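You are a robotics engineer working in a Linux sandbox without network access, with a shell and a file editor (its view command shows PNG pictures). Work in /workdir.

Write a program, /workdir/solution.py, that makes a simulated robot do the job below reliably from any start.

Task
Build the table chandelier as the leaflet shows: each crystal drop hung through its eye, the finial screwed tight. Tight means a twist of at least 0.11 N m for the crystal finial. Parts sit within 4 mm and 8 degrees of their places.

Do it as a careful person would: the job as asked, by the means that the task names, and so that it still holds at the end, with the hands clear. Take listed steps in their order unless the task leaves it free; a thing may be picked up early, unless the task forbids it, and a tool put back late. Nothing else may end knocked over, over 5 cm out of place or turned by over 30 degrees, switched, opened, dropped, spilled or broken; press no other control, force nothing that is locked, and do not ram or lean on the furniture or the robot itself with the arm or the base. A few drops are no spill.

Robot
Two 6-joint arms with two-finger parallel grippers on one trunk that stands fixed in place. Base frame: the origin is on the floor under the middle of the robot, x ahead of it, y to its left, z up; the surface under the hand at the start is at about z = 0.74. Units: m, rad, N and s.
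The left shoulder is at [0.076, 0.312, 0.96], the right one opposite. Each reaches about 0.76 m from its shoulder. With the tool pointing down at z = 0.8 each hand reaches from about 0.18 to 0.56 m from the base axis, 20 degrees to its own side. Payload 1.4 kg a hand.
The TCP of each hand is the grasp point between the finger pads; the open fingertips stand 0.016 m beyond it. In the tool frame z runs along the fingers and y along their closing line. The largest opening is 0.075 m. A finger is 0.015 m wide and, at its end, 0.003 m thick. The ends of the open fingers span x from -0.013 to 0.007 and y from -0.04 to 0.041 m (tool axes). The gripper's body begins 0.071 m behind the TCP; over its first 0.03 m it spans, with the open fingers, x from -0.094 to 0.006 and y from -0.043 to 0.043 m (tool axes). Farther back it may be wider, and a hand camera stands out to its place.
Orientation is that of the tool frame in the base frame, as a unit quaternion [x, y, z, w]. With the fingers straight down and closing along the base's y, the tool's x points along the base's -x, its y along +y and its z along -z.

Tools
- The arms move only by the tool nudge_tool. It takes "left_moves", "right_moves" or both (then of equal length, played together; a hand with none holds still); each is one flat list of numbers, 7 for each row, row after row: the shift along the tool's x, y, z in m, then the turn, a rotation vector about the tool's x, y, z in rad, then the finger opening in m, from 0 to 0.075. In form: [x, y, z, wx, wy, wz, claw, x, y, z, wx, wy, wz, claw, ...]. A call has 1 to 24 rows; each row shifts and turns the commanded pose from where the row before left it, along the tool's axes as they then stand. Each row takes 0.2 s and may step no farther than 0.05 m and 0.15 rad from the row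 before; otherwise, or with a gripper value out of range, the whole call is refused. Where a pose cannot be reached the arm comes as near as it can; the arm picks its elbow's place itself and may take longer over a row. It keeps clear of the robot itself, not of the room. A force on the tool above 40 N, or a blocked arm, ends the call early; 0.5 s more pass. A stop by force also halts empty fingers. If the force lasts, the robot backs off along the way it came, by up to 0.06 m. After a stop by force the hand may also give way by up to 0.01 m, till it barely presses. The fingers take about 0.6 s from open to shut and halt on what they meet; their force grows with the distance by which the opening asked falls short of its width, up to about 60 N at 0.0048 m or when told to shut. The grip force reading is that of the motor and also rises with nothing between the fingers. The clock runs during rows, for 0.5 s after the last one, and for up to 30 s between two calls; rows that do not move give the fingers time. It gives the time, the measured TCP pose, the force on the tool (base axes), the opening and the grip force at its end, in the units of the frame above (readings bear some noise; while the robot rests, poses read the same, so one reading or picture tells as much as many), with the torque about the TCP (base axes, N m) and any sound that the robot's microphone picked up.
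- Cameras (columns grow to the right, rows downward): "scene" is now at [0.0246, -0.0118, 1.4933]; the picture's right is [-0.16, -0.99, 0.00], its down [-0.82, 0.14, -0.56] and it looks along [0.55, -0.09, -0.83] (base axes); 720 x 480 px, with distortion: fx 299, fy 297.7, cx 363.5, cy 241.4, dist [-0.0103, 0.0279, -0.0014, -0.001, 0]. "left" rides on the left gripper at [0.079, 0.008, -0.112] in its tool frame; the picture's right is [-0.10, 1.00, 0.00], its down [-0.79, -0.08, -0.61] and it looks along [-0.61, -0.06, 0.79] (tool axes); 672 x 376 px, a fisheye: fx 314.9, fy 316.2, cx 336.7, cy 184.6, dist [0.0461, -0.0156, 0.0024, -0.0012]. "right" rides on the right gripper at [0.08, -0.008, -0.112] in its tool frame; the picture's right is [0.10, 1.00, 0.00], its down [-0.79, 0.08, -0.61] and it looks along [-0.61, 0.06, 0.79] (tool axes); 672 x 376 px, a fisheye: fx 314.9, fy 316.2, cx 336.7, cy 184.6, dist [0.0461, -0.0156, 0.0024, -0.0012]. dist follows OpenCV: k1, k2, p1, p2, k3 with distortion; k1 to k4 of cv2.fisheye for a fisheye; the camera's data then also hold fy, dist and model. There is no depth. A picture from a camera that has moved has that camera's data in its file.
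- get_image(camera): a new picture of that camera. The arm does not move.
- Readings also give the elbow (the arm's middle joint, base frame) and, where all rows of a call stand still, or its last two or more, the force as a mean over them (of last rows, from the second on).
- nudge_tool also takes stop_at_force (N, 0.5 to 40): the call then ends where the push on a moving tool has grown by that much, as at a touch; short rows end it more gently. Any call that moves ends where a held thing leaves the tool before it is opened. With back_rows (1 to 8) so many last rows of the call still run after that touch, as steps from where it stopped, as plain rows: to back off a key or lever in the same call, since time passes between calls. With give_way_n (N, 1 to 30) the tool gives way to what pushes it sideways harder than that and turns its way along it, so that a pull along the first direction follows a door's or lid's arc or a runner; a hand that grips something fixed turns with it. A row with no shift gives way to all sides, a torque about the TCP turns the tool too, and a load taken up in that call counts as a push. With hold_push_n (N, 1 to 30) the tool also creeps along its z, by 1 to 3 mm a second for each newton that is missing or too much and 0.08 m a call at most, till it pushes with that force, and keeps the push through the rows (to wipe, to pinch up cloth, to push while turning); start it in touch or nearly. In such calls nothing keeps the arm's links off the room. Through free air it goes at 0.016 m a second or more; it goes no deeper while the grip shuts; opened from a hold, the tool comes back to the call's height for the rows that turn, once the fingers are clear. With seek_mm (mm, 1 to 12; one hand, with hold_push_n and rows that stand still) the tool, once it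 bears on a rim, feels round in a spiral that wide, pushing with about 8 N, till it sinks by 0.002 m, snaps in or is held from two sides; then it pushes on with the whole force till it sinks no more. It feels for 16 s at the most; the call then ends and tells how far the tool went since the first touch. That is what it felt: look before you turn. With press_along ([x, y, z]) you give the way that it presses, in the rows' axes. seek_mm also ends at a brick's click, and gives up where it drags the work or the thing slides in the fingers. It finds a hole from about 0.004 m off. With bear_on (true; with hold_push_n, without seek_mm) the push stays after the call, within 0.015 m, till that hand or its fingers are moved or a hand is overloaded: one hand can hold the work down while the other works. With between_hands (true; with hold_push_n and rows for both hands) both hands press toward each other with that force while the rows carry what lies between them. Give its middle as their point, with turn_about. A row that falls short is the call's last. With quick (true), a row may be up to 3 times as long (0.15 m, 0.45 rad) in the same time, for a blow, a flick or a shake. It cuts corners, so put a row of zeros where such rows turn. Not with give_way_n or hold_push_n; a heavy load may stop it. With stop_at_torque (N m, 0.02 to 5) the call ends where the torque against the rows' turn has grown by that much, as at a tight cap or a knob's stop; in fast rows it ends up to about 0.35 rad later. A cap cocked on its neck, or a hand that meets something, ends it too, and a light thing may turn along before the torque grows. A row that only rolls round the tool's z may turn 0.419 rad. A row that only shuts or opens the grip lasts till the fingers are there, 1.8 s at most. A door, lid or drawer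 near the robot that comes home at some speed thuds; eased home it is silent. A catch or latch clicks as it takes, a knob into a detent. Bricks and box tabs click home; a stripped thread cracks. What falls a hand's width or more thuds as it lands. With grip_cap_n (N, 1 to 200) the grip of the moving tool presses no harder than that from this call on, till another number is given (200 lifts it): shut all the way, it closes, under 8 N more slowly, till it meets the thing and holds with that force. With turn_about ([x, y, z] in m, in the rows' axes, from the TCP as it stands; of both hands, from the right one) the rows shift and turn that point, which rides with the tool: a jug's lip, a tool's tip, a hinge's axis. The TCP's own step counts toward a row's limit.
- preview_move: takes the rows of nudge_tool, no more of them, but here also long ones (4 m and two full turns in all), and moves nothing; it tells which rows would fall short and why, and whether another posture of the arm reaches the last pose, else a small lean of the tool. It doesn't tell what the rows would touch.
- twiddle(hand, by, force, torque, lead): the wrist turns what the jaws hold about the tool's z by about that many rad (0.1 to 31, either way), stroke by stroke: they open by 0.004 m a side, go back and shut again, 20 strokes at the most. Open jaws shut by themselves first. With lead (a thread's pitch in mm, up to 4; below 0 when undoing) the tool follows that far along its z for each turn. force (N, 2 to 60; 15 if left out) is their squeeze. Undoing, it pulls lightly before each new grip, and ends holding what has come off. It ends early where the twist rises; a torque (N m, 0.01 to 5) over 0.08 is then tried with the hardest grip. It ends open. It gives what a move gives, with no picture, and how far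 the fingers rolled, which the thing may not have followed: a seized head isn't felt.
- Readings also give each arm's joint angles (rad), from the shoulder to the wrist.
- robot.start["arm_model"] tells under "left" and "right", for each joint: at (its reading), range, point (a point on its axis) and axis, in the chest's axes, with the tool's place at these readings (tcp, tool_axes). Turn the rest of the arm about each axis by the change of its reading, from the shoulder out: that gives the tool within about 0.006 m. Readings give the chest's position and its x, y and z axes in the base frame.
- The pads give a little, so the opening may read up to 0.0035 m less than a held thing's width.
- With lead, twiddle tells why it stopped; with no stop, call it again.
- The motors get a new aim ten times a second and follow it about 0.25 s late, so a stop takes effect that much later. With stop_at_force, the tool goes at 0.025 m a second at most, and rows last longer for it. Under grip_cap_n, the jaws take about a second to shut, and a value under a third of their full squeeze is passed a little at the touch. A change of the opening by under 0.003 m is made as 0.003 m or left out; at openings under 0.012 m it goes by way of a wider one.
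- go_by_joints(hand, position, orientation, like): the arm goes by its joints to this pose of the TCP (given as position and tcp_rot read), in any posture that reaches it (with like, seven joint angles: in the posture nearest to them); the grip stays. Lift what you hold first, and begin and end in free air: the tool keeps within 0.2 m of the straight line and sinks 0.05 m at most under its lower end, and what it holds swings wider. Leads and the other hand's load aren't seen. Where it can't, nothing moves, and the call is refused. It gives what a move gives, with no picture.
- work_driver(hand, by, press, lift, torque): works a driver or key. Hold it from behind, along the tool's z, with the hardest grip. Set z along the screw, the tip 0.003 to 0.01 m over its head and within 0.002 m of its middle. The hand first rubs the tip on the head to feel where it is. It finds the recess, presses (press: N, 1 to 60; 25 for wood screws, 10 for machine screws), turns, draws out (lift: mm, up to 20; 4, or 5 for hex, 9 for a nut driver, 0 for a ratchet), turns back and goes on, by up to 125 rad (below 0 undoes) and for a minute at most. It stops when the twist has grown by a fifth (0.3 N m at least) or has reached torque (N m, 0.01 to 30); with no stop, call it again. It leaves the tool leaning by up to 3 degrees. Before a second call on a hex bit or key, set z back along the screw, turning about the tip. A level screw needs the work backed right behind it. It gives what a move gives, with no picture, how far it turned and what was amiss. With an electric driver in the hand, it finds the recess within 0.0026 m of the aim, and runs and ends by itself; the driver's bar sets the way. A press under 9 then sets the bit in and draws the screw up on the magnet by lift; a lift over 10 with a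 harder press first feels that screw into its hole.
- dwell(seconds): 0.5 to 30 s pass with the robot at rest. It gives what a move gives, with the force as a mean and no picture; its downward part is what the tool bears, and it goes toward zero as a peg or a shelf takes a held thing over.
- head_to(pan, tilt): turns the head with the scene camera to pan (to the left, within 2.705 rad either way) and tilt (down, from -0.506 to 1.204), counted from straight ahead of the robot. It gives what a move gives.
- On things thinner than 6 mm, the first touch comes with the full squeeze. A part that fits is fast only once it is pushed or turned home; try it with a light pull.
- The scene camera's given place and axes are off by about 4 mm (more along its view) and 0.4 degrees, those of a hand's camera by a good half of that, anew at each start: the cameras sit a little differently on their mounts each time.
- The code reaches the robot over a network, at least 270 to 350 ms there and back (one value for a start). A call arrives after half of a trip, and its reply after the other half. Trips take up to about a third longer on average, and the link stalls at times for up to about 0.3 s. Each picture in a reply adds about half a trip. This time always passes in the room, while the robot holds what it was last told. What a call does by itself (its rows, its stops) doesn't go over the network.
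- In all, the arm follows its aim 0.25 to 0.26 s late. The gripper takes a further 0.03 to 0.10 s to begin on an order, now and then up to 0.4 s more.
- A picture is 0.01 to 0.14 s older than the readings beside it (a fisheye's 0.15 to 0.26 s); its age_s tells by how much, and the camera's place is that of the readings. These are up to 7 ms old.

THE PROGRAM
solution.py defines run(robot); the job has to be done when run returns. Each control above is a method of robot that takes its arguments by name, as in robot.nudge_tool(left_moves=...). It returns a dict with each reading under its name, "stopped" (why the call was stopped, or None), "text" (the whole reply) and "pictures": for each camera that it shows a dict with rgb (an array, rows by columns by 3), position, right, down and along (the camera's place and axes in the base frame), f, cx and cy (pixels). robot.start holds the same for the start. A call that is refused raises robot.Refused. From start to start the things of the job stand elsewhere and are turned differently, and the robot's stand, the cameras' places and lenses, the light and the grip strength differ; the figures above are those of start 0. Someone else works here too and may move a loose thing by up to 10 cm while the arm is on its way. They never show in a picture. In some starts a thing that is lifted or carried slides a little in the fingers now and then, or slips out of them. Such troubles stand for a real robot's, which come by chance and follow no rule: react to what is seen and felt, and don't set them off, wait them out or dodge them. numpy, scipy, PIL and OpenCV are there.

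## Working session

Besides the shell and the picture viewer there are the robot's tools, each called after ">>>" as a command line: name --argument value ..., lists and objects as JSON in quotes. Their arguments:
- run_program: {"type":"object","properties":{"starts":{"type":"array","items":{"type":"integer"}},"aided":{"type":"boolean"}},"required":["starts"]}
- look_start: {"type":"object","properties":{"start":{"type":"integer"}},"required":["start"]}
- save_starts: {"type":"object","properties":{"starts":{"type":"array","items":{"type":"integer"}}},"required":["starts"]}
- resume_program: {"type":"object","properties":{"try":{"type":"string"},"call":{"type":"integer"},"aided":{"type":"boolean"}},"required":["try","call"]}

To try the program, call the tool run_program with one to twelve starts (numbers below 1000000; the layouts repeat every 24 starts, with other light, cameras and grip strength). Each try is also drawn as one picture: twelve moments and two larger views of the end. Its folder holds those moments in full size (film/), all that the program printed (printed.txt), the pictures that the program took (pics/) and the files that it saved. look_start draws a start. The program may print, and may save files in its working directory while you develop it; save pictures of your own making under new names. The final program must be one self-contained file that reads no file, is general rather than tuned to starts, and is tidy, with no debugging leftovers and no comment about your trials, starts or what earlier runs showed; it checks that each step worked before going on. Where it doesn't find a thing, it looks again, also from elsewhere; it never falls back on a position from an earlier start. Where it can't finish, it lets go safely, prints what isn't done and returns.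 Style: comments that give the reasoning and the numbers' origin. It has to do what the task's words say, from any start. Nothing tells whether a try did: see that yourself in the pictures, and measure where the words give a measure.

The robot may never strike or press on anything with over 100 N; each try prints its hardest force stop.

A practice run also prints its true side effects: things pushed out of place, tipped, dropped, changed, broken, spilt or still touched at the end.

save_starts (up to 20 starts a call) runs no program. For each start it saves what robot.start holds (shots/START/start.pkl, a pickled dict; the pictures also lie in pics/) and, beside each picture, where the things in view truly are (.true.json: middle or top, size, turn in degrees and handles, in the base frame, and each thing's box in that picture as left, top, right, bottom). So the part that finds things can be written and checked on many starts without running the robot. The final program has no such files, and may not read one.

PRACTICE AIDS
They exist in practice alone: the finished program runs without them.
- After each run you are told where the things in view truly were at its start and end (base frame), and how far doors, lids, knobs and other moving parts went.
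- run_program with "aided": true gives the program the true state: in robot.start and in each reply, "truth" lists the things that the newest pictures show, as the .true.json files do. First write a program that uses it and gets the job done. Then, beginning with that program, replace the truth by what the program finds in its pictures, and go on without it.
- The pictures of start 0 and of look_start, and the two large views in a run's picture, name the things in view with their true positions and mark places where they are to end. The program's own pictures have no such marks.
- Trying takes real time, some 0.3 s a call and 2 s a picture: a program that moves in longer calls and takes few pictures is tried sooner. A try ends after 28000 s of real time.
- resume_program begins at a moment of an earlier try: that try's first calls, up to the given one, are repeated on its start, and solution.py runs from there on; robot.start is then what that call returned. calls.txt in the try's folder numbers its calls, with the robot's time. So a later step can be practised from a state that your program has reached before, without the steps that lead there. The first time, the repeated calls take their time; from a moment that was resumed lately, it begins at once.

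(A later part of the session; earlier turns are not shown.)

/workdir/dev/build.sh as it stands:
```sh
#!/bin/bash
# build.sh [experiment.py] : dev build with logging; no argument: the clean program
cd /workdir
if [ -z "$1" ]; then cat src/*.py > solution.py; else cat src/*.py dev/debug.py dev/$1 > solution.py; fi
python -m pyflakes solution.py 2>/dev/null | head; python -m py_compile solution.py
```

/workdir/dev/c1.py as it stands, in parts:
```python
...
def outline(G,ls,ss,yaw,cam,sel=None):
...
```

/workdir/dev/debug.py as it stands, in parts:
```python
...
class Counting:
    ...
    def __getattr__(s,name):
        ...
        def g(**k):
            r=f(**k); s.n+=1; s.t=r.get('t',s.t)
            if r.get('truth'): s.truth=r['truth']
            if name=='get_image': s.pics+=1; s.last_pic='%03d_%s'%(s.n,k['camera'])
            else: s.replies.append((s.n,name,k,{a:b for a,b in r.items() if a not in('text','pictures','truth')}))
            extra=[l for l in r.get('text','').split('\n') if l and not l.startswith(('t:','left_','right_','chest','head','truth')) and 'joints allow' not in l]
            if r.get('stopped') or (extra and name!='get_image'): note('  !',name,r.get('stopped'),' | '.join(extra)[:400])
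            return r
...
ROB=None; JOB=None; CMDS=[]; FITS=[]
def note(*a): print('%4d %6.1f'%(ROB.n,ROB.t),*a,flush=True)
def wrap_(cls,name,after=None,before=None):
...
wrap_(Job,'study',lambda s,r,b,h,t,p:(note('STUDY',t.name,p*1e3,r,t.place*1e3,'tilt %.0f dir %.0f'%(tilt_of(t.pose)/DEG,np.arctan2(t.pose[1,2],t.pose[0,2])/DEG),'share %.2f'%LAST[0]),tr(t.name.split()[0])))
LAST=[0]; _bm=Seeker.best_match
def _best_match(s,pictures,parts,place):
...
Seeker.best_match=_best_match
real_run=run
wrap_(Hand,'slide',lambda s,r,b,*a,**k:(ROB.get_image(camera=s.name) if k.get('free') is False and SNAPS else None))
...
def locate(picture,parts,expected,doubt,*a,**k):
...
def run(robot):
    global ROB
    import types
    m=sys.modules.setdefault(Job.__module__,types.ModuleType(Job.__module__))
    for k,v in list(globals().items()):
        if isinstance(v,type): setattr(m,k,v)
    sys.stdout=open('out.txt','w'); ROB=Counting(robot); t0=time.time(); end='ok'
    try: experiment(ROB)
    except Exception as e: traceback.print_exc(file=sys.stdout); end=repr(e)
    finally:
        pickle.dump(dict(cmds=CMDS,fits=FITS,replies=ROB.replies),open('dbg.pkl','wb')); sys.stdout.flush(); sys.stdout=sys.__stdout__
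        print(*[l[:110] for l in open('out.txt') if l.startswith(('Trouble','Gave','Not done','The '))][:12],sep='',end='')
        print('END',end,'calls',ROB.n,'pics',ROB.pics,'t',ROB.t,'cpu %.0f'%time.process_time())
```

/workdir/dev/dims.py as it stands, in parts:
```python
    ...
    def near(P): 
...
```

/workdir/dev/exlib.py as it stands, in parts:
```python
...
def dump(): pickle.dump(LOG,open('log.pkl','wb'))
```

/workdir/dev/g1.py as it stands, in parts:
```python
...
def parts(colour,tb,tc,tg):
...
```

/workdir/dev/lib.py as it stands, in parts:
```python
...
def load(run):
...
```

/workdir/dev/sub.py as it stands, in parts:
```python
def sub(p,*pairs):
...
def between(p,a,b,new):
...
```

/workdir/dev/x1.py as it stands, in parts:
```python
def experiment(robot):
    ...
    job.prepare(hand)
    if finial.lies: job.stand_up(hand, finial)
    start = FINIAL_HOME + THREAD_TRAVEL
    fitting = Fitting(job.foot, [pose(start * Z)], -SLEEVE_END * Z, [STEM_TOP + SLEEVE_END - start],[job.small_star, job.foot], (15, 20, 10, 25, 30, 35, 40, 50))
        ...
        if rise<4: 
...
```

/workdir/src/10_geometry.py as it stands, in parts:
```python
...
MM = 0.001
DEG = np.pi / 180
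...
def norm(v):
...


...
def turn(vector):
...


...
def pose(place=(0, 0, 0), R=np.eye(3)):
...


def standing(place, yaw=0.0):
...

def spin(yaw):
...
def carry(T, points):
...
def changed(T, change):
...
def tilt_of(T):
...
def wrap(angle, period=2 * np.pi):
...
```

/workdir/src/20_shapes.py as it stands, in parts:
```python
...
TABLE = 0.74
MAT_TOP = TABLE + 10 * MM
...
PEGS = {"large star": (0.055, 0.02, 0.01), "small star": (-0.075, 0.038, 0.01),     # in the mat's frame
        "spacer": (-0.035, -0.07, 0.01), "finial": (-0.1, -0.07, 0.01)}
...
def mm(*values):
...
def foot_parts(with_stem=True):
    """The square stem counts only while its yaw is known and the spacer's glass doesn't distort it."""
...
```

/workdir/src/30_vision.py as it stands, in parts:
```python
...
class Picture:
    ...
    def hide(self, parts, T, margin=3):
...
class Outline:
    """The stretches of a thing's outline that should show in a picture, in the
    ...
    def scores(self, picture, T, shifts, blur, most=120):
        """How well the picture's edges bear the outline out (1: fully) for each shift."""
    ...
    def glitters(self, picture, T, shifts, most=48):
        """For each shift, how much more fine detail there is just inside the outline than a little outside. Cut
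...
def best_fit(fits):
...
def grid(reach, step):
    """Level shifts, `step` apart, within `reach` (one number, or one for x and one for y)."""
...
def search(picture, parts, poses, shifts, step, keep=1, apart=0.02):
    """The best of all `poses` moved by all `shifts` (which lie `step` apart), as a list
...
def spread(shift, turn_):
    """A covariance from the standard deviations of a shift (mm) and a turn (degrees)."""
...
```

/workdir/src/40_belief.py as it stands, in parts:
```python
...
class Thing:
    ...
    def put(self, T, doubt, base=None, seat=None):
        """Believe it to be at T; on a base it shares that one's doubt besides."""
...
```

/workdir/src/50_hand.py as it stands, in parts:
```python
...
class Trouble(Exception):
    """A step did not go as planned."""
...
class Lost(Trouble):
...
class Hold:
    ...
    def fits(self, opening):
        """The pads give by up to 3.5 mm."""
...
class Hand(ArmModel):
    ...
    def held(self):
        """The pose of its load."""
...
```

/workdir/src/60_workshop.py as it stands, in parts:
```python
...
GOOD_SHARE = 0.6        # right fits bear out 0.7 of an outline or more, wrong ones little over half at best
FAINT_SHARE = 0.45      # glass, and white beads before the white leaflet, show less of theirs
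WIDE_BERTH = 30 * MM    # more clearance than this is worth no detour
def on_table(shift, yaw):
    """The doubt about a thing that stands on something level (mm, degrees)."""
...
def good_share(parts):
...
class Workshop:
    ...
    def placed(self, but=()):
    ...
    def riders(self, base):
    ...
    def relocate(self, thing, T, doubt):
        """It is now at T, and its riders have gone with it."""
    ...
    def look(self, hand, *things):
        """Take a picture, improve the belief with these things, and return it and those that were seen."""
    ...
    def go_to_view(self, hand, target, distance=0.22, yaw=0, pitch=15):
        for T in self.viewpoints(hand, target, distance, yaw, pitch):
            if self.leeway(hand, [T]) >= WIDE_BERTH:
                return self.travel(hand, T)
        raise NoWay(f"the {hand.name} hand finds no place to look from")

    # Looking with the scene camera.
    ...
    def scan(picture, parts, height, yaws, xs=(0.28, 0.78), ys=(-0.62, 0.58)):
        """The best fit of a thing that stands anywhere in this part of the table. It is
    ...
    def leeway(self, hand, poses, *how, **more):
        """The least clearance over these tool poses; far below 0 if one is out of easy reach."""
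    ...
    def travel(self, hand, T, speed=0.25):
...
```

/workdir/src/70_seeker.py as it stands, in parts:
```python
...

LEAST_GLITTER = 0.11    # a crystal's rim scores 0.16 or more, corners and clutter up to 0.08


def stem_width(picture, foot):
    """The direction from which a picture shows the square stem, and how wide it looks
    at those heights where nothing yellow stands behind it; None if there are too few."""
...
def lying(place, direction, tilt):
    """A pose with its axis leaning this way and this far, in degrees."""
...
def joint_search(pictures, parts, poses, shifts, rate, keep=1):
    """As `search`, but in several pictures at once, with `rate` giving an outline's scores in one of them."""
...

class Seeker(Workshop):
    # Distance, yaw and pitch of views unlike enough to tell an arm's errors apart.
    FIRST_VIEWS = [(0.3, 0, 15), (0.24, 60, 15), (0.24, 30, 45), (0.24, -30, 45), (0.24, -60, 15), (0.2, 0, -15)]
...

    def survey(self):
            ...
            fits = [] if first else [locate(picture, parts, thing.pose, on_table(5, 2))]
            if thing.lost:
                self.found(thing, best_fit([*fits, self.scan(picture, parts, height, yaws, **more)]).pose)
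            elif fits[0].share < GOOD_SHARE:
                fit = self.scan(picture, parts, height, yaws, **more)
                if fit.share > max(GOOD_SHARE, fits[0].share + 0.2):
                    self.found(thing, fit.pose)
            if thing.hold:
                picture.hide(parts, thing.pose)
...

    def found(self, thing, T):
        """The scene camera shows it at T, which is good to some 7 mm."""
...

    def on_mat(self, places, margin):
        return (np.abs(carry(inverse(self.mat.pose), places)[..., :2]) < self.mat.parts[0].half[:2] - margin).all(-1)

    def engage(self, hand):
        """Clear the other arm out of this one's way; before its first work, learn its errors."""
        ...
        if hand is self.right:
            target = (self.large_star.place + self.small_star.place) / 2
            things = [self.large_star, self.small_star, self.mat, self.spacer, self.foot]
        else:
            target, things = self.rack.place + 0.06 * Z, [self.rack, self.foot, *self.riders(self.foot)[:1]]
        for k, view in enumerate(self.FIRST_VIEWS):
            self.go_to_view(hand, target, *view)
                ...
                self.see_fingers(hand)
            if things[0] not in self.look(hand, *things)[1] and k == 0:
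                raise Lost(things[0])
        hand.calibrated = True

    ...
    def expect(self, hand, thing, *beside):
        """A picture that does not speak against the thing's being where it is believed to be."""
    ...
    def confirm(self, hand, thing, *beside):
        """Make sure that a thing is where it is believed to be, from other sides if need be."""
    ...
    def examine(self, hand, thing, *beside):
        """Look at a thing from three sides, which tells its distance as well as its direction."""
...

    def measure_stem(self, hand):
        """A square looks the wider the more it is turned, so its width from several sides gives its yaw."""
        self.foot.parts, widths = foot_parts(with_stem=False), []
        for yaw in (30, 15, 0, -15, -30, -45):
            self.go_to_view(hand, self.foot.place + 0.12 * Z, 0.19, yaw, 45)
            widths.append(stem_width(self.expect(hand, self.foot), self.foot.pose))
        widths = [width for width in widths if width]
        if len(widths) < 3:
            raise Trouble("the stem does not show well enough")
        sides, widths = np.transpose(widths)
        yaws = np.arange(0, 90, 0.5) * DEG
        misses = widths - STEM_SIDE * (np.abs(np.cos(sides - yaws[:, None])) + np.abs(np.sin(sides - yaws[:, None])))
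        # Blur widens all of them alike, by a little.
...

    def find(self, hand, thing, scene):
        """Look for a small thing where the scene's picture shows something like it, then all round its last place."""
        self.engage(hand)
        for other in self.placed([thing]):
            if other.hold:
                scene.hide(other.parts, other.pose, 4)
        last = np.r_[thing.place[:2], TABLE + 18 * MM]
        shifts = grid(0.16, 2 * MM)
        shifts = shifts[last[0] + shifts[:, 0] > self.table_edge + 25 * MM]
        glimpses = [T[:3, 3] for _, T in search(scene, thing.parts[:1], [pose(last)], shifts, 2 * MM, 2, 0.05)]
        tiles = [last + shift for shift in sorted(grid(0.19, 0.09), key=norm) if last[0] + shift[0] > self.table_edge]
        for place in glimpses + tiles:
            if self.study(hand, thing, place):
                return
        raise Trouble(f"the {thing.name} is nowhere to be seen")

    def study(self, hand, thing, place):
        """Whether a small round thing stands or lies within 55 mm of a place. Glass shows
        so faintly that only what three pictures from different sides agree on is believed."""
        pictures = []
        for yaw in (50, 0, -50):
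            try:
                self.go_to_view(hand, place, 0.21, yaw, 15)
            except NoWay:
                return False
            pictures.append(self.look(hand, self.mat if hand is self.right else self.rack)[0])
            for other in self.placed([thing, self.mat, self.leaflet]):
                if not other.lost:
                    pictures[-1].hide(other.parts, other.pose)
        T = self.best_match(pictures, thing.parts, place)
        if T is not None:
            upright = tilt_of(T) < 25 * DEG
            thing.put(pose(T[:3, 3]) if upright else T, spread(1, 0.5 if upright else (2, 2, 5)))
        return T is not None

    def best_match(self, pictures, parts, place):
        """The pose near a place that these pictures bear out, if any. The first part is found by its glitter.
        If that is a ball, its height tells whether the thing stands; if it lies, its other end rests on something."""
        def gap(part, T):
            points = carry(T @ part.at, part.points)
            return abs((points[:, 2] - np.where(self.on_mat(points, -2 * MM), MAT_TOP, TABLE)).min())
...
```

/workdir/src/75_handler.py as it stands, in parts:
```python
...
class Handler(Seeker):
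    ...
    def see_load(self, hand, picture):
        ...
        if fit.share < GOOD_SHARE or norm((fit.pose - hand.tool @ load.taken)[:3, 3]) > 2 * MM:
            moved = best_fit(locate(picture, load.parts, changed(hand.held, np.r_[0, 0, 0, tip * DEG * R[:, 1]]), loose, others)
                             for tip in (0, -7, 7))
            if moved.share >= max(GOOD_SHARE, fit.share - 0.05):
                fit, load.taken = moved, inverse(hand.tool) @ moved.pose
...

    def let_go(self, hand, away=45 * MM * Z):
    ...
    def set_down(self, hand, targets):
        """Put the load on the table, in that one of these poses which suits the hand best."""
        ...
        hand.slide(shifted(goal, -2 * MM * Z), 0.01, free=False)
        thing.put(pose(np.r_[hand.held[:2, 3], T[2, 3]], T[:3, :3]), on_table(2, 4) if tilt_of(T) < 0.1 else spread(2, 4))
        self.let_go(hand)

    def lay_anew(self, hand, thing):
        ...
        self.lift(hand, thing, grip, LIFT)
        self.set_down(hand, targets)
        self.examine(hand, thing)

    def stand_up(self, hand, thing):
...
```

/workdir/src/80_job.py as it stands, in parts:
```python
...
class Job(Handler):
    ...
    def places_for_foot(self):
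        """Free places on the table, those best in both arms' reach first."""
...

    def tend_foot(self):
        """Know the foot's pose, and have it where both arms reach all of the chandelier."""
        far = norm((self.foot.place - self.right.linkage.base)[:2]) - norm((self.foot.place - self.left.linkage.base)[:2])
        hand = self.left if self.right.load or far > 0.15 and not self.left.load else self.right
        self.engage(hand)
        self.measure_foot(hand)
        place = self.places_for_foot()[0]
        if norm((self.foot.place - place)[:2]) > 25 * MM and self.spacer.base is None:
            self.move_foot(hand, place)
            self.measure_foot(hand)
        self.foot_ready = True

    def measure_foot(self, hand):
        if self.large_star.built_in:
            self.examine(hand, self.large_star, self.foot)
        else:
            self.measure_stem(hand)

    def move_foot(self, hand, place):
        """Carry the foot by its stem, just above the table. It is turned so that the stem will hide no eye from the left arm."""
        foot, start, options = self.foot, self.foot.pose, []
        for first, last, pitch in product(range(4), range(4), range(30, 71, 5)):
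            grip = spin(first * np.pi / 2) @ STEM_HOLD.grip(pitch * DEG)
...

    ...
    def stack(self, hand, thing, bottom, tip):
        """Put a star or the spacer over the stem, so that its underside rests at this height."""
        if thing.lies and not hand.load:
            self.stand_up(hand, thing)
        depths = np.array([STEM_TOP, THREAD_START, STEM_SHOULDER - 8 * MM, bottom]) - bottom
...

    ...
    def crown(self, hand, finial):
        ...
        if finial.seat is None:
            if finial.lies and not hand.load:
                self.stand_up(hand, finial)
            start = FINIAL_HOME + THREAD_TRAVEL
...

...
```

```bash
cd /workdir && cat dev/sub.py; sed -n 1,60p src/20_shapes.py; sed -n 1,95p src/10_geometry.py
```

```text
def sub(p,*pairs):
    s=open(p).read()
    for a,b in zip(pairs[::2],pairs[1::2]):
        assert s.count(a)==1,(p,a,s.count(a)); s=s.replace(a,b)
    open(p,'w').write(s)
def between(p,a,b,new):
    s=open(p).read(); i=s.index(a); j=s.index(b,i) if b else len(s); open(p,'w').write(s[:i]+new+s[j:])


# ---------------------------------------------------------------------------
# The things, each made of convex parts. The sizes are those of the kit and the
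# gripper, measured in pictures; lists of sizes are in millimetres.
# ---------------------------------------------------------------------------

TABLE = 0.74
MAT_TOP = TABLE + 10 * MM

COLLAR_TOP = 92.5 * MM      # of the foot: the large star rests here
STEM_SIDE = 9.7 * MM
STEM_SHOULDER = 172 * MM    # where the square stem begins to taper to its thread
THREAD_START, STEM_TOP, THREAD_RADIUS = 178 * MM, 188.2 * MM, 3.4 * MM
HUB_HEIGHT, HUB_RADIUS = 18 * MM, 12.7 * MM
EYE_TOP, EYE_RADIUS, EYE_HOLE = 3.7 * MM, 10.3 * MM, 5.5 * MM
SPACER_HEIGHT, SPACER_RADIUS = 50 * MM, 14.5 * MM
BEAD_RADIUS = 8.7 * MM
BEAD_RISE = 11 * MM         # a drop's bead has its middle this high above what it hangs in
DROP_REACH = {"pink": 62.5 * MM, "clear": 78.5 * MM, "purple": 46 * MM}     # bead's middle to tip
FINIAL_RADIUS = 15.2 * MM
SLEEVE_RADIUS, SLEEVE_END = 9.2 * MM, 24.7 * MM       # the end as counted from the ball's middle
RACK_ROWS = {"purple": -75 * MM, "pink": 0.0, "clear": 75 * MM}
RACK_HOLES = np.array([-66, -22, 22, 66]) * MM
PEGS = {"large star": (0.055, 0.02, 0.01), "small star": (-0.075, 0.038, 0.01),     # in the mat's frame
        "spacer": (-0.035, -0.07, 0.01), "finial": (-0.1, -0.07, 0.01)}
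LEAFLET_LEAN = 32 * DEG
RACK_TIPS = 20 * MM         # the drops' tips hang this high above the table


class Part:
    """A convex piece. `stuff` tells how its outline shows in a picture, `form`
    which simple solid stands in for it when clearances are reckoned, and
    `trust` how exactly its size is known (0: it only hides other parts)."""

    def __init__(self, stuff, form, points, at=np.eye(4), trust=1.0, hole=0.0):
        self.stuff, self.form, self.at, self.trust, self.hole = stuff, form, at, trust, hole
        self.points = np.array(points, float)
        low, high = self.points.min(0), self.points.max(0)
        self.middle, self.half = (low + high) / 2, (high - low) / 2

    def moved(self, T):
        return Part(self.stuff, self.form, self.points, T @ self.at, self.trust, self.hole)

    def distance(self, points):
        """From points, given in the thing's frame, to this part."""
        local = np.abs(carry(inverse(self.at), points) - self.middle)
        if self.form == "ball":
            return norm(local) - self.half[2]
        if self.form == "round":
            beyond = np.c_[norm(local[:, :2]), local[:, 2]] - self.half[1:]
        else:
            beyond = local - self.half
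        return norm(np.maximum(beyond, 0)) + np.minimum(beyond.max(1), 0)


def lathe(stuff, profile, place=(0, 0, 0), sides=32, form="round", **more):
    """A round part from its (radius, height) pairs in metres."""
    ring = radial(np.arange(sides) * 2 * np.pi / sides)
    return Part(stuff, form, np.vstack([r * ring + z * Z for r, z in profile]), pose(place), **more)
from itertools import product

import cv2
import numpy as np
from scipy.spatial import ConvexHull
from scipy.spatial.transform import Rotation

MM = 0.001
DEG = np.pi / 180
X, Y, Z = np.eye(3)


# ---------------------------------------------------------------------------
# Geometry. A pose is a 4 x 4 matrix; a small change of pose is six numbers,
# the shift and then the turn about the pose's own origin, in the base's axes.
# ---------------------------------------------------------------------------

def norm(v):
    return np.linalg.norm(v, axis=-1)


def unit(v):
    v = np.asarray(v, float)
    return v / np.maximum(norm(v), 1e-12)[..., None]


def turn(vector):
    return cv2.Rodrigues(np.array(vector, float))[0]


def turn_of(R):
    return Rotation.from_matrix(R).as_rotvec()


def turn_between(a, b):
    """The shortest turn that takes the direction a to the direction b."""
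    axis = np.cross(a, b)
    return turn(unit(axis) * np.arctan2(norm(axis), np.dot(a, b)))


def pose(place=(0, 0, 0), R=np.eye(3)):
    T = np.eye(4)
    T[:3, :3], T[:3, 3] = R, place
    return T


def standing(place, yaw=0.0):
    return pose(place, turn(yaw * Z))


def spin(yaw):
    return pose(R=turn(yaw * Z))


def inverse(T):
    return pose(-T[:3, :3].T @ T[:3, 3], T[:3, :3].T)


def carry(T, points):
    return np.asarray(points) @ T[:3, :3].T + T[:3, 3]


def shifted(T, by):
    return pose(T[:3, 3] + by, T[:3, :3])


def changed(T, change):
    return pose(T[:3, 3] + change[:3], turn(change[3:]) @ T[:3, :3])


def swung(T, pivot, angle):
    """Turned about the vertical through a point."""
    return standing(pivot, angle) @ pose(-pivot) @ T


def change_between(start, end):
    return np.r_[end[:3, 3] - start[:3, 3], turn_of(end[:3, :3] @ start[:3, :3].T)]


def yaw_of(T):
    return np.arctan2(T[1, 0] - T[0, 1], T[0, 0] + T[1, 1])


def tilt_of(T):
    return np.arccos(np.clip(T[2, 2], -1, 1))


def wrap(angle, period=2 * np.pi):
    return (angle + period / 2) % period - period / 2


def radial(angles):
    angles = np.asarray(angles, float)
    return np.stack([np.cos(angles), np.sin(angles), 0 * angles], -1)
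```

```bash
cd /workdir && cat > dev/ed.py <<'E'
from sub import *
S='/workdir/src/70_seeker.py'
sub(S,'''            if thing.lost:
                self.found(thing, best_fit([*fits, self.scan(picture, parts, height, yaws, **more)]).pose)
            elif fits[0].share < GOOD_SHARE:
                fit = self.scan(picture, parts, height, yaws, **more)
                if fit.share > max(GOOD_SHARE, fits[0].share + 0.2):
                    self.found(thing, fit.pose)
''','''            if thing.lost or fits[0].share < GOOD_SHARE:
                fit = best_fit([*fits, self.scan(picture, parts, height, yaws, **more)])
                if thing.lost or fit.share > max(GOOD_SHARE, fits[0].share + 0.2):
                    self.relocate(thing, fit.pose, on_table(7, 3))      # as good as the scene camera is
                    self.foot_ready &= thing is not self.foot
                    # A star that has left its peg may lean on something, which only a hand's camera shows.
                    thing.lost = not first and thing in (self.large_star, self.small_star)
''')
between(S,'    def found(self','    def on_mat','')
sub(S,'''            target = (self.large_star.place + self.small_star.place) / 2
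            things = [self.large_star, self.small_star, self.mat, self.spacer, self.foot]
        else:
            target, things = self.rack.place + 0.06 * Z, [self.rack, self.foot, *self.riders(self.foot)[:1]]
''','''            base, target = self.mat, carry(self.mat.pose, np.mean([PEGS["large star"], PEGS["small star"]], 0))
            things = [self.large_star, self.small_star, self.mat, self.spacer, self.foot]
        else:
            base, target = self.rack, self.rack.place + 0.06 * Z
            things = [self.rack, self.foot, *self.riders(self.foot)[:1]]
''','''            if things[0] not in self.look(hand, *things)[1] and k == 0:
                raise Lost(things[0])
''','''            if base not in self.look(hand, *(thing for thing in things if not thing.lost))[1] and k == 0:
                raise Lost(base)
''')
between(S,'    def measure_stem','        sides, widths = np','''    def measure_stem(self, hand):
        """A square looks the wider the more it is turned, so its width from several sides gives its yaw."""
        self.foot.parts, widths = foot_parts(with_stem=False), []
        for yaw in (30, 15, 0, -15, -30, -45, 45, 60, 75, 90, -60, -75):
            if len(widths) < 5:
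                self.go_to_view(hand, self.foot.place + 0.12 * Z, 0.19, yaw, 45)
                width = stem_width(self.expect(hand, self.foot), self.foot.pose)
                if width and all(abs(wrap(width[0] - side)) > 7 * DEG for side, _ in widths):
                    widths.append(width)
        if len(widths) < 3:
            raise Trouble("the stem does not show well enough")
''')
between(S,'    def find(self',None,'''    def find(self, hand, thing, scene):
        """Look for a loose thing where the scene's picture shows something like it, then all round its last place."""
        self.engage(hand)
        last, glimpses = thing.place, [thing.place]
        if not thing.symmetry:
            for other in self.placed([thing]):
                if other.hold:
                    scene.hide(other.parts, other.pose, 4)
            shifts = grid(0.16, 2 * MM)
            shifts = shifts[last[0] + shifts[:, 0] > self.table_edge + 25 * MM]
            finds = search(scene, thing.parts[:1], [pose(np.r_[last[:2], LOW])], shifts, 2 * MM, 2, 0.05)
            glimpses = [T[:3, 3] for _, T in finds]
        tiles = [last + shift for shift in sorted(grid(0.19, 0.09), key=norm) if last[0] + shift[0] > self.table_edge]
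        if not any(self.study(hand, thing, place) for place in glimpses + tiles):
            raise Trouble(f"the {thing.name} is nowhere to be seen")

    def study(self, hand, thing, place):
        """Whether a loose thing stands, lies or leans within 55 mm of a place on the table. Glass
        shows so faintly that only what three pictures from different sides agree on is believed."""
        place, pictures = np.r_[place[:2], LOW], []
        for yaw in (50, 0, -50):
            try:
                self.go_to_view(hand, place, 0.24 if thing.symmetry else 0.21, yaw, 15)
            except NoWay:
                return False
            pictures.append(self.look(hand, self.mat if hand is self.right else self.rack)[0])
            for other in self.placed([thing, self.mat, self.leaflet]):
                if not other.lost:
                    pictures[-1].hide(other.parts, other.pose)
        T = (match_star if thing.symmetry else self.match_round)(pictures, thing.parts, place)
        if T is not None and tilt_of(T) < 25 * DEG and not thing.symmetry:
            thing.put(pose(T[:3, 3]), spread(1, 0.5))
        elif T is not None:
            thing.put(T, spread(1, (2, 2, 5)))
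        return T is not None

    def match_round(self, pictures, parts, place):
        """The pose near a place that these pictures bear out, if any. The first part is found by its glitter.
        If that is a ball, its height tells whether the thing stands; if it lies, its other end rests on something."""
        def gap(part, T):
            points = carry(T @ part.at, part.points)
            return abs((points[:, 2] - np.where(self.on_mat(points, -2 * MM), MAT_TOP, TABLE)).min())

        def support(outline, picture, T, shifts):
            return len(outline.points) * (outline.scores(picture, T, shifts, 1.5) + outline.glitters(picture, T, shifts))

        is_ball, directions = parts[0].form == "ball", range(0, 360, 10)
        poses = [pose(place)] + [lying(place, direction, 90) for direction in directions[:18] if not is_ball]
        for glitter, T in joint_search(pictures, parts[:1], poses, AROUND, Outline.glitters, keep=2):
            if glitter < LEAST_GLITTER:
                break
            T, _ = joint_fit(pictures, parts[:1], T, spread(1.2, (1, 1, 5)))
            if is_ball and gap(parts[0], T) < 5 * MM:
                poses = [min((lying(T[:3, 3], direction, tilt) for tilt in range(50, 111, 2)), key=lambda P: gap(parts[-1], P))
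                         for direction in directions]
                T = joint_search(pictures, parts, poses, NO_SHIFT, support)[0][1]
            T, share = joint_fit(pictures, parts, T, spread(0.7, (1.5, 1.5, 5)))
            if share >= good_share(parts):
                return T
        return None
''')
sub(S,'''LEAST_GLITTER = 0.11    # a crystal's rim scores 0.16 or more, corners and clutter up to 0.08
''','''LEAST_GLITTER = 0.11    # a crystal's rim scores 0.16 or more, corners and clutter up to 0.08
LOW = TABLE + 18 * MM   # about where a loose thing has its middle
AROUND = np.vstack([grid(55 * MM, 2.5 * MM) + height * MM * Z for height in np.arange(-12.5, 21, 2.5)])
NO_SHIFT = np.zeros((1, 3))
''','''class Seeker(Workshop):
''','''def match_star(pictures, parts, place):
    """A star's pose near a place that these pictures bear out, if any. Its hub
    is found first; about that it may have any yaw, and lean by up to 25 degrees."""
    def edges(outline, picture, T, shifts):
        return outline.scores(picture, T, shifts, 2.5)

    middle = parts[0].middle
    leans = [turn(lean) for lean in grid(26 * DEG, 5 * DEG) if norm(lean) < 26 * DEG]
    for _, hub in joint_search(pictures, parts[:1], [pose(place)], AROUND, edges, keep=3):
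        options = []
        for yaw in np.arange(0, 90, 3) * DEG:
            outlines = [Outline(picture, parts, hub @ spin(yaw)) for picture in pictures]
            for lean in leans:
                T = hub @ pose(middle, lean) @ standing(-middle, yaw)
                options.append((sum(edges(*pair, T, NO_SHIFT)[0] for pair in zip(outlines, pictures)), T))
        T, share = joint_fit(pictures, parts, max(options, key=lambda option: option[0])[1], spread(1.5, 3))
        if share >= FAINT_SHARE:
            return T
    return None


class Seeker(Workshop):
''')
W='/workdir/src/60_workshop.py'
sub(W,'''            if self.leeway(hand, [T]) >= WIDE_BERTH:
                return self.travel(hand, T)
''','''            if self.leeway(hand, [T]) >= WIDE_BERTH:
                with suppress(NoWay):
                    return self.travel(hand, T)
''')
sub('/workdir/src/10_geometry.py','from itertools','from contextlib import suppress\nfrom itertools')
H='/workdir/src/75_handler.py'
sub(H,'''            moved = best_fit(locate(picture, load.parts, changed(hand.held, np.r_[0, 0, 0, tip * DEG * R[:, 1]]), loose, others)
                             for tip in (0, -7, 7))
''','''            moved, *tipped = (locate(picture, load.parts, changed(hand.held, np.r_[0, 0, 0, tip * DEG * R[:, 1]]), loose, others)
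                              for tip in (0, -7, 7))
            moved = best_fit([moved] + [each for each in tipped if each.share > moved.share + 0.1])
''','''        thing.put(pose(np.r_[hand.held[:2, 3], T[2, 3]], T[:3, :3]), on_table(2, 4) if tilt_of(T) < 0.1 else spread(2, 4))
        self.let_go(hand)
''','''        thing.put(pose(np.r_[hand.held[:2, 3], T[2, 3]], T[:3, :3]), on_table(5, 5))
        self.let_go(hand)

    def put_aside(self, hand, targets):
        """It may rock, roll or fall over as it is let go, so it is then looked for afresh."""
        thing = hand.load.thing
        self.set_down(hand, targets)
        if not self.study(hand, thing, thing.place):
            raise Lost(thing)
''','''        self.set_down(hand, targets)
        self.examine(hand, thing)
''','''        self.put_aside(hand, targets)
''','''        self.set_down(hand, targets)
        self.confirm(hand, thing)
''','''        self.put_aside(hand, targets)
        if thing.lies:
            raise Trouble(f"the {thing.name} has fallen over")
''')
J='/workdir/src/80_job.py'
between(J,'    def tend_foot','    def move_foot','''    def tend_foot(self):
        """Know the foot's pose, and have it where both arms reach all of the chandelier. The nearer
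        hand sees to it, or the right one, which works there next, if it is nearly as near."""
        hand, other = sorted((self.right, self.left), key=lambda hand: bool(hand.load) + 0.04 * (hand is self.left)
                             + norm((self.foot.place - hand.linkage.base)[:2]))
        if self.failures % 3 == 2 and not other.load:
            hand = other
        self.engage(hand)
        if self.large_star.built_in:
            self.examine(hand, self.large_star, self.foot)
        else:
            self.measure_stem(hand)
        place = self.places_for_foot()[0]
        if norm((self.foot.place - place)[:2]) > 25 * MM and self.spacer.base is None:
            self.move_foot(hand, place)
            self.examine(hand, self.foot, *self.riders(self.foot)[:1])
        self.foot_ready = True

''')
sub(J,'''        """Carry the foot by its stem, just above the table. It is turned so that the stem will hide no eye from the left arm."""
''','''        """Carry the foot by its stem, just above the table. It is turned so that the stem will hide no eye from
        the left arm. With the tool any flatter, its weight bends the wrist so far that the arm counts as blocked."""
''','range(30, 71, 5)','range(30, 56, 5)',
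'''        if thing.lies and not hand.load:
''','''        if thing.lies:
''','''            if finial.lies and not hand.load:
''','''            if finial.lies:
''')
D='/workdir/dev/debug.py'
between(D,'LAST=[0]','real_run=run','''LAST=[0]; _jf=joint_fit
def joint_fit(*a):
    r=_jf(*a); LAST[0]=r[1]; note('   joint fit %.2f'%r[1],r[0][:3,3]*1e3,'tilt %.0f'%(tilt_of(r[0])/DEG)); return r
def _dump(pictures,parts,place,r):
    pickle.dump(([{k:(v.astype(np.uint8) if k=='rgb' else v) for k,v in p.__dict__.items() if k not in('fields','measures')} for p in pictures],parts,place,(float(r is not None),pose(place) if r is None else r)),open('study_%d.pkl'%ROB.n,'wb')); return r
_mr=Seeker.match_round; _ms=match_star
Seeker.match_round=lambda s,*a:_dump(*a,_mr(s,*a))
def match_star(*a): return _dump(*a,_ms(*a))
''')
sub(D,"and 'joints allow' not in l]","and 'joints allow' not in l and 'stops so far' not in l]","print(*[l[:110] for l","print(*[l.rstrip()[:110]+'\\n' for l")
E
cd dev && python ed.py && cd .. && dev/build.sh x0.py && grep -n "start" dev/x8.py | head -5; python - <<'E'
import pickle
s=pickle.load(open('/workdir/shots/3/start.pkl','rb')); print([k for k in s])
E
```

```text
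2:    j=restore('/workdir/runs/024_start8/ck_s13.pkl'); hand=j.right; f=j.finial
['stopped', 'text', 't', 'left_position', 'left_tcp_rot', 'left_wrist_force', 'left_torque', 'left_gripper_width', 'left_gripper_force', 'left_joint angles', 'left_elbow', 'right_position', 'right_tcp_rot', 'right_wrist_force', 'right_torque', 'right_gripper_width', 'right_gripper_force', 'right_joint angles', 'right_elbow', 'chest position', 'chest axes', 'head pan, tilt', 'pictures', 'arm_model']
```

```bash
cd /workdir && cat > dev/ed.py <<'E'
from sub import *
sub('/workdir/src/70_seeker.py','joint_search(pictures, parts[:1], [pose(place)], AROUND, edges','joint_search(pictures, parts[:1], [pose(place - middle)], AROUND, edges')
E
(cd dev && python ed.py); cat > dev/faults.py <<'E'
# fault injection: FAULTS is a list of dicts
FAULTS=[]; PICKS={}
def callers():
    f=sys._getframe(2); names=[]
    while f: names.append(f.f_code.co_name); f=f.f_back
    return names
def _picked(s,r,b,hand,thing,*a,**k): PICKS[thing.name]=PICKS.get(thing.name,0)+1
wrap_(Job,'take',_picked)
_send=Hand.send
def _faulty_send(s,commands,*a,**k):
    if s.load and len(commands)>3:
        names=callers()
        for f in FAULTS:
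            if f.get('drop')==s.load.thing.name and f.get('nth',1)==PICKS.get(f['drop'],0) and f['where'] in names and not f.get('done'):
                f['skip']=f.get('skip',0)-1
                if f['skip']>=0: continue
                f['done']=True; load,claw=s.load,s.claw
                _send(s,commands[:max(1,int(len(commands)*f['frac']))]); whence=s.whence
                note('FAULT drop',load.thing.name,'at',s.held[:3,3]*1e3)
                s.load=None; s.claw=load.thing.hold.opening; _send(s,[s.command]*2)
                s.claw=claw; _send(s,[s.command]*5); s.load=load; s.whence=whence
                raise Trouble('injected slip')
    return _send(s,commands,*a,**k)
Hand.send=_faulty_send
STEPS=[0]; _persist=Job.persist
def _faulty_persist(s,step,hand,thing,*a):
    STEPS[0]+=1
    for f in FAULTS:
        if f.get('step')==STEPS[0]:
            t=getattr(s,f['shift']); motion=pose(np.r_[mm(*f['by']),0])@standing(t.place,f.get('yaw',0)*DEG)@pose(-t.place)
            for x in [t,*s.riders(t)]: x.guess=motion@x.guess
            note('FAULT shift',t.name,f['by'])
    return _persist(s,step,hand,thing,*a)
Job.persist=_faulty_persist
def start_number(): return int(os.getcwd().split('start')[-1].split('_')[0])
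E
cat > dev/x9.py <<'E'
def experiment(robot):
    FAULTS.extend({
     72:[dict(drop='large star',where='travel',frac=0.55),dict(drop='pink drop',nth=2,where='travel',frac=0.7),dict(drop='spacer',where='travel',frac=0.6)],
     73:[dict(drop='large star',where='travel',frac=0.9),dict(drop='clear drop',where='lift',frac=0.9),dict(drop='finial',where='travel',frac=0.6)],
     74:[dict(drop='foot',where='move_foot',skip=3,frac=0.5),dict(drop='small star',where='travel',frac=0.6),dict(drop='purple drop',where='travel',frac=0.5)],
     75:[dict(step=3,shift='rack',by=(50,50),yaw=10),dict(step=6,shift='foot',by=(40,-50),yaw=10),dict(step=10,shift='spacer',by=(-40,50)),dict(step=11,shift='small_star',by=(50,-50),yaw=20),dict(step=16,shift='finial',by=(50,50))],
    }.get(start_number(),[]))
    real_run(robot)
E
sed -i 's#cat src/\*.py dev/debug.py dev/$1#cat src/*.py dev/debug.py dev/faults.py dev/$1#' dev/build.sh; dev/build.sh x9.py
```

```text
(no output)
```

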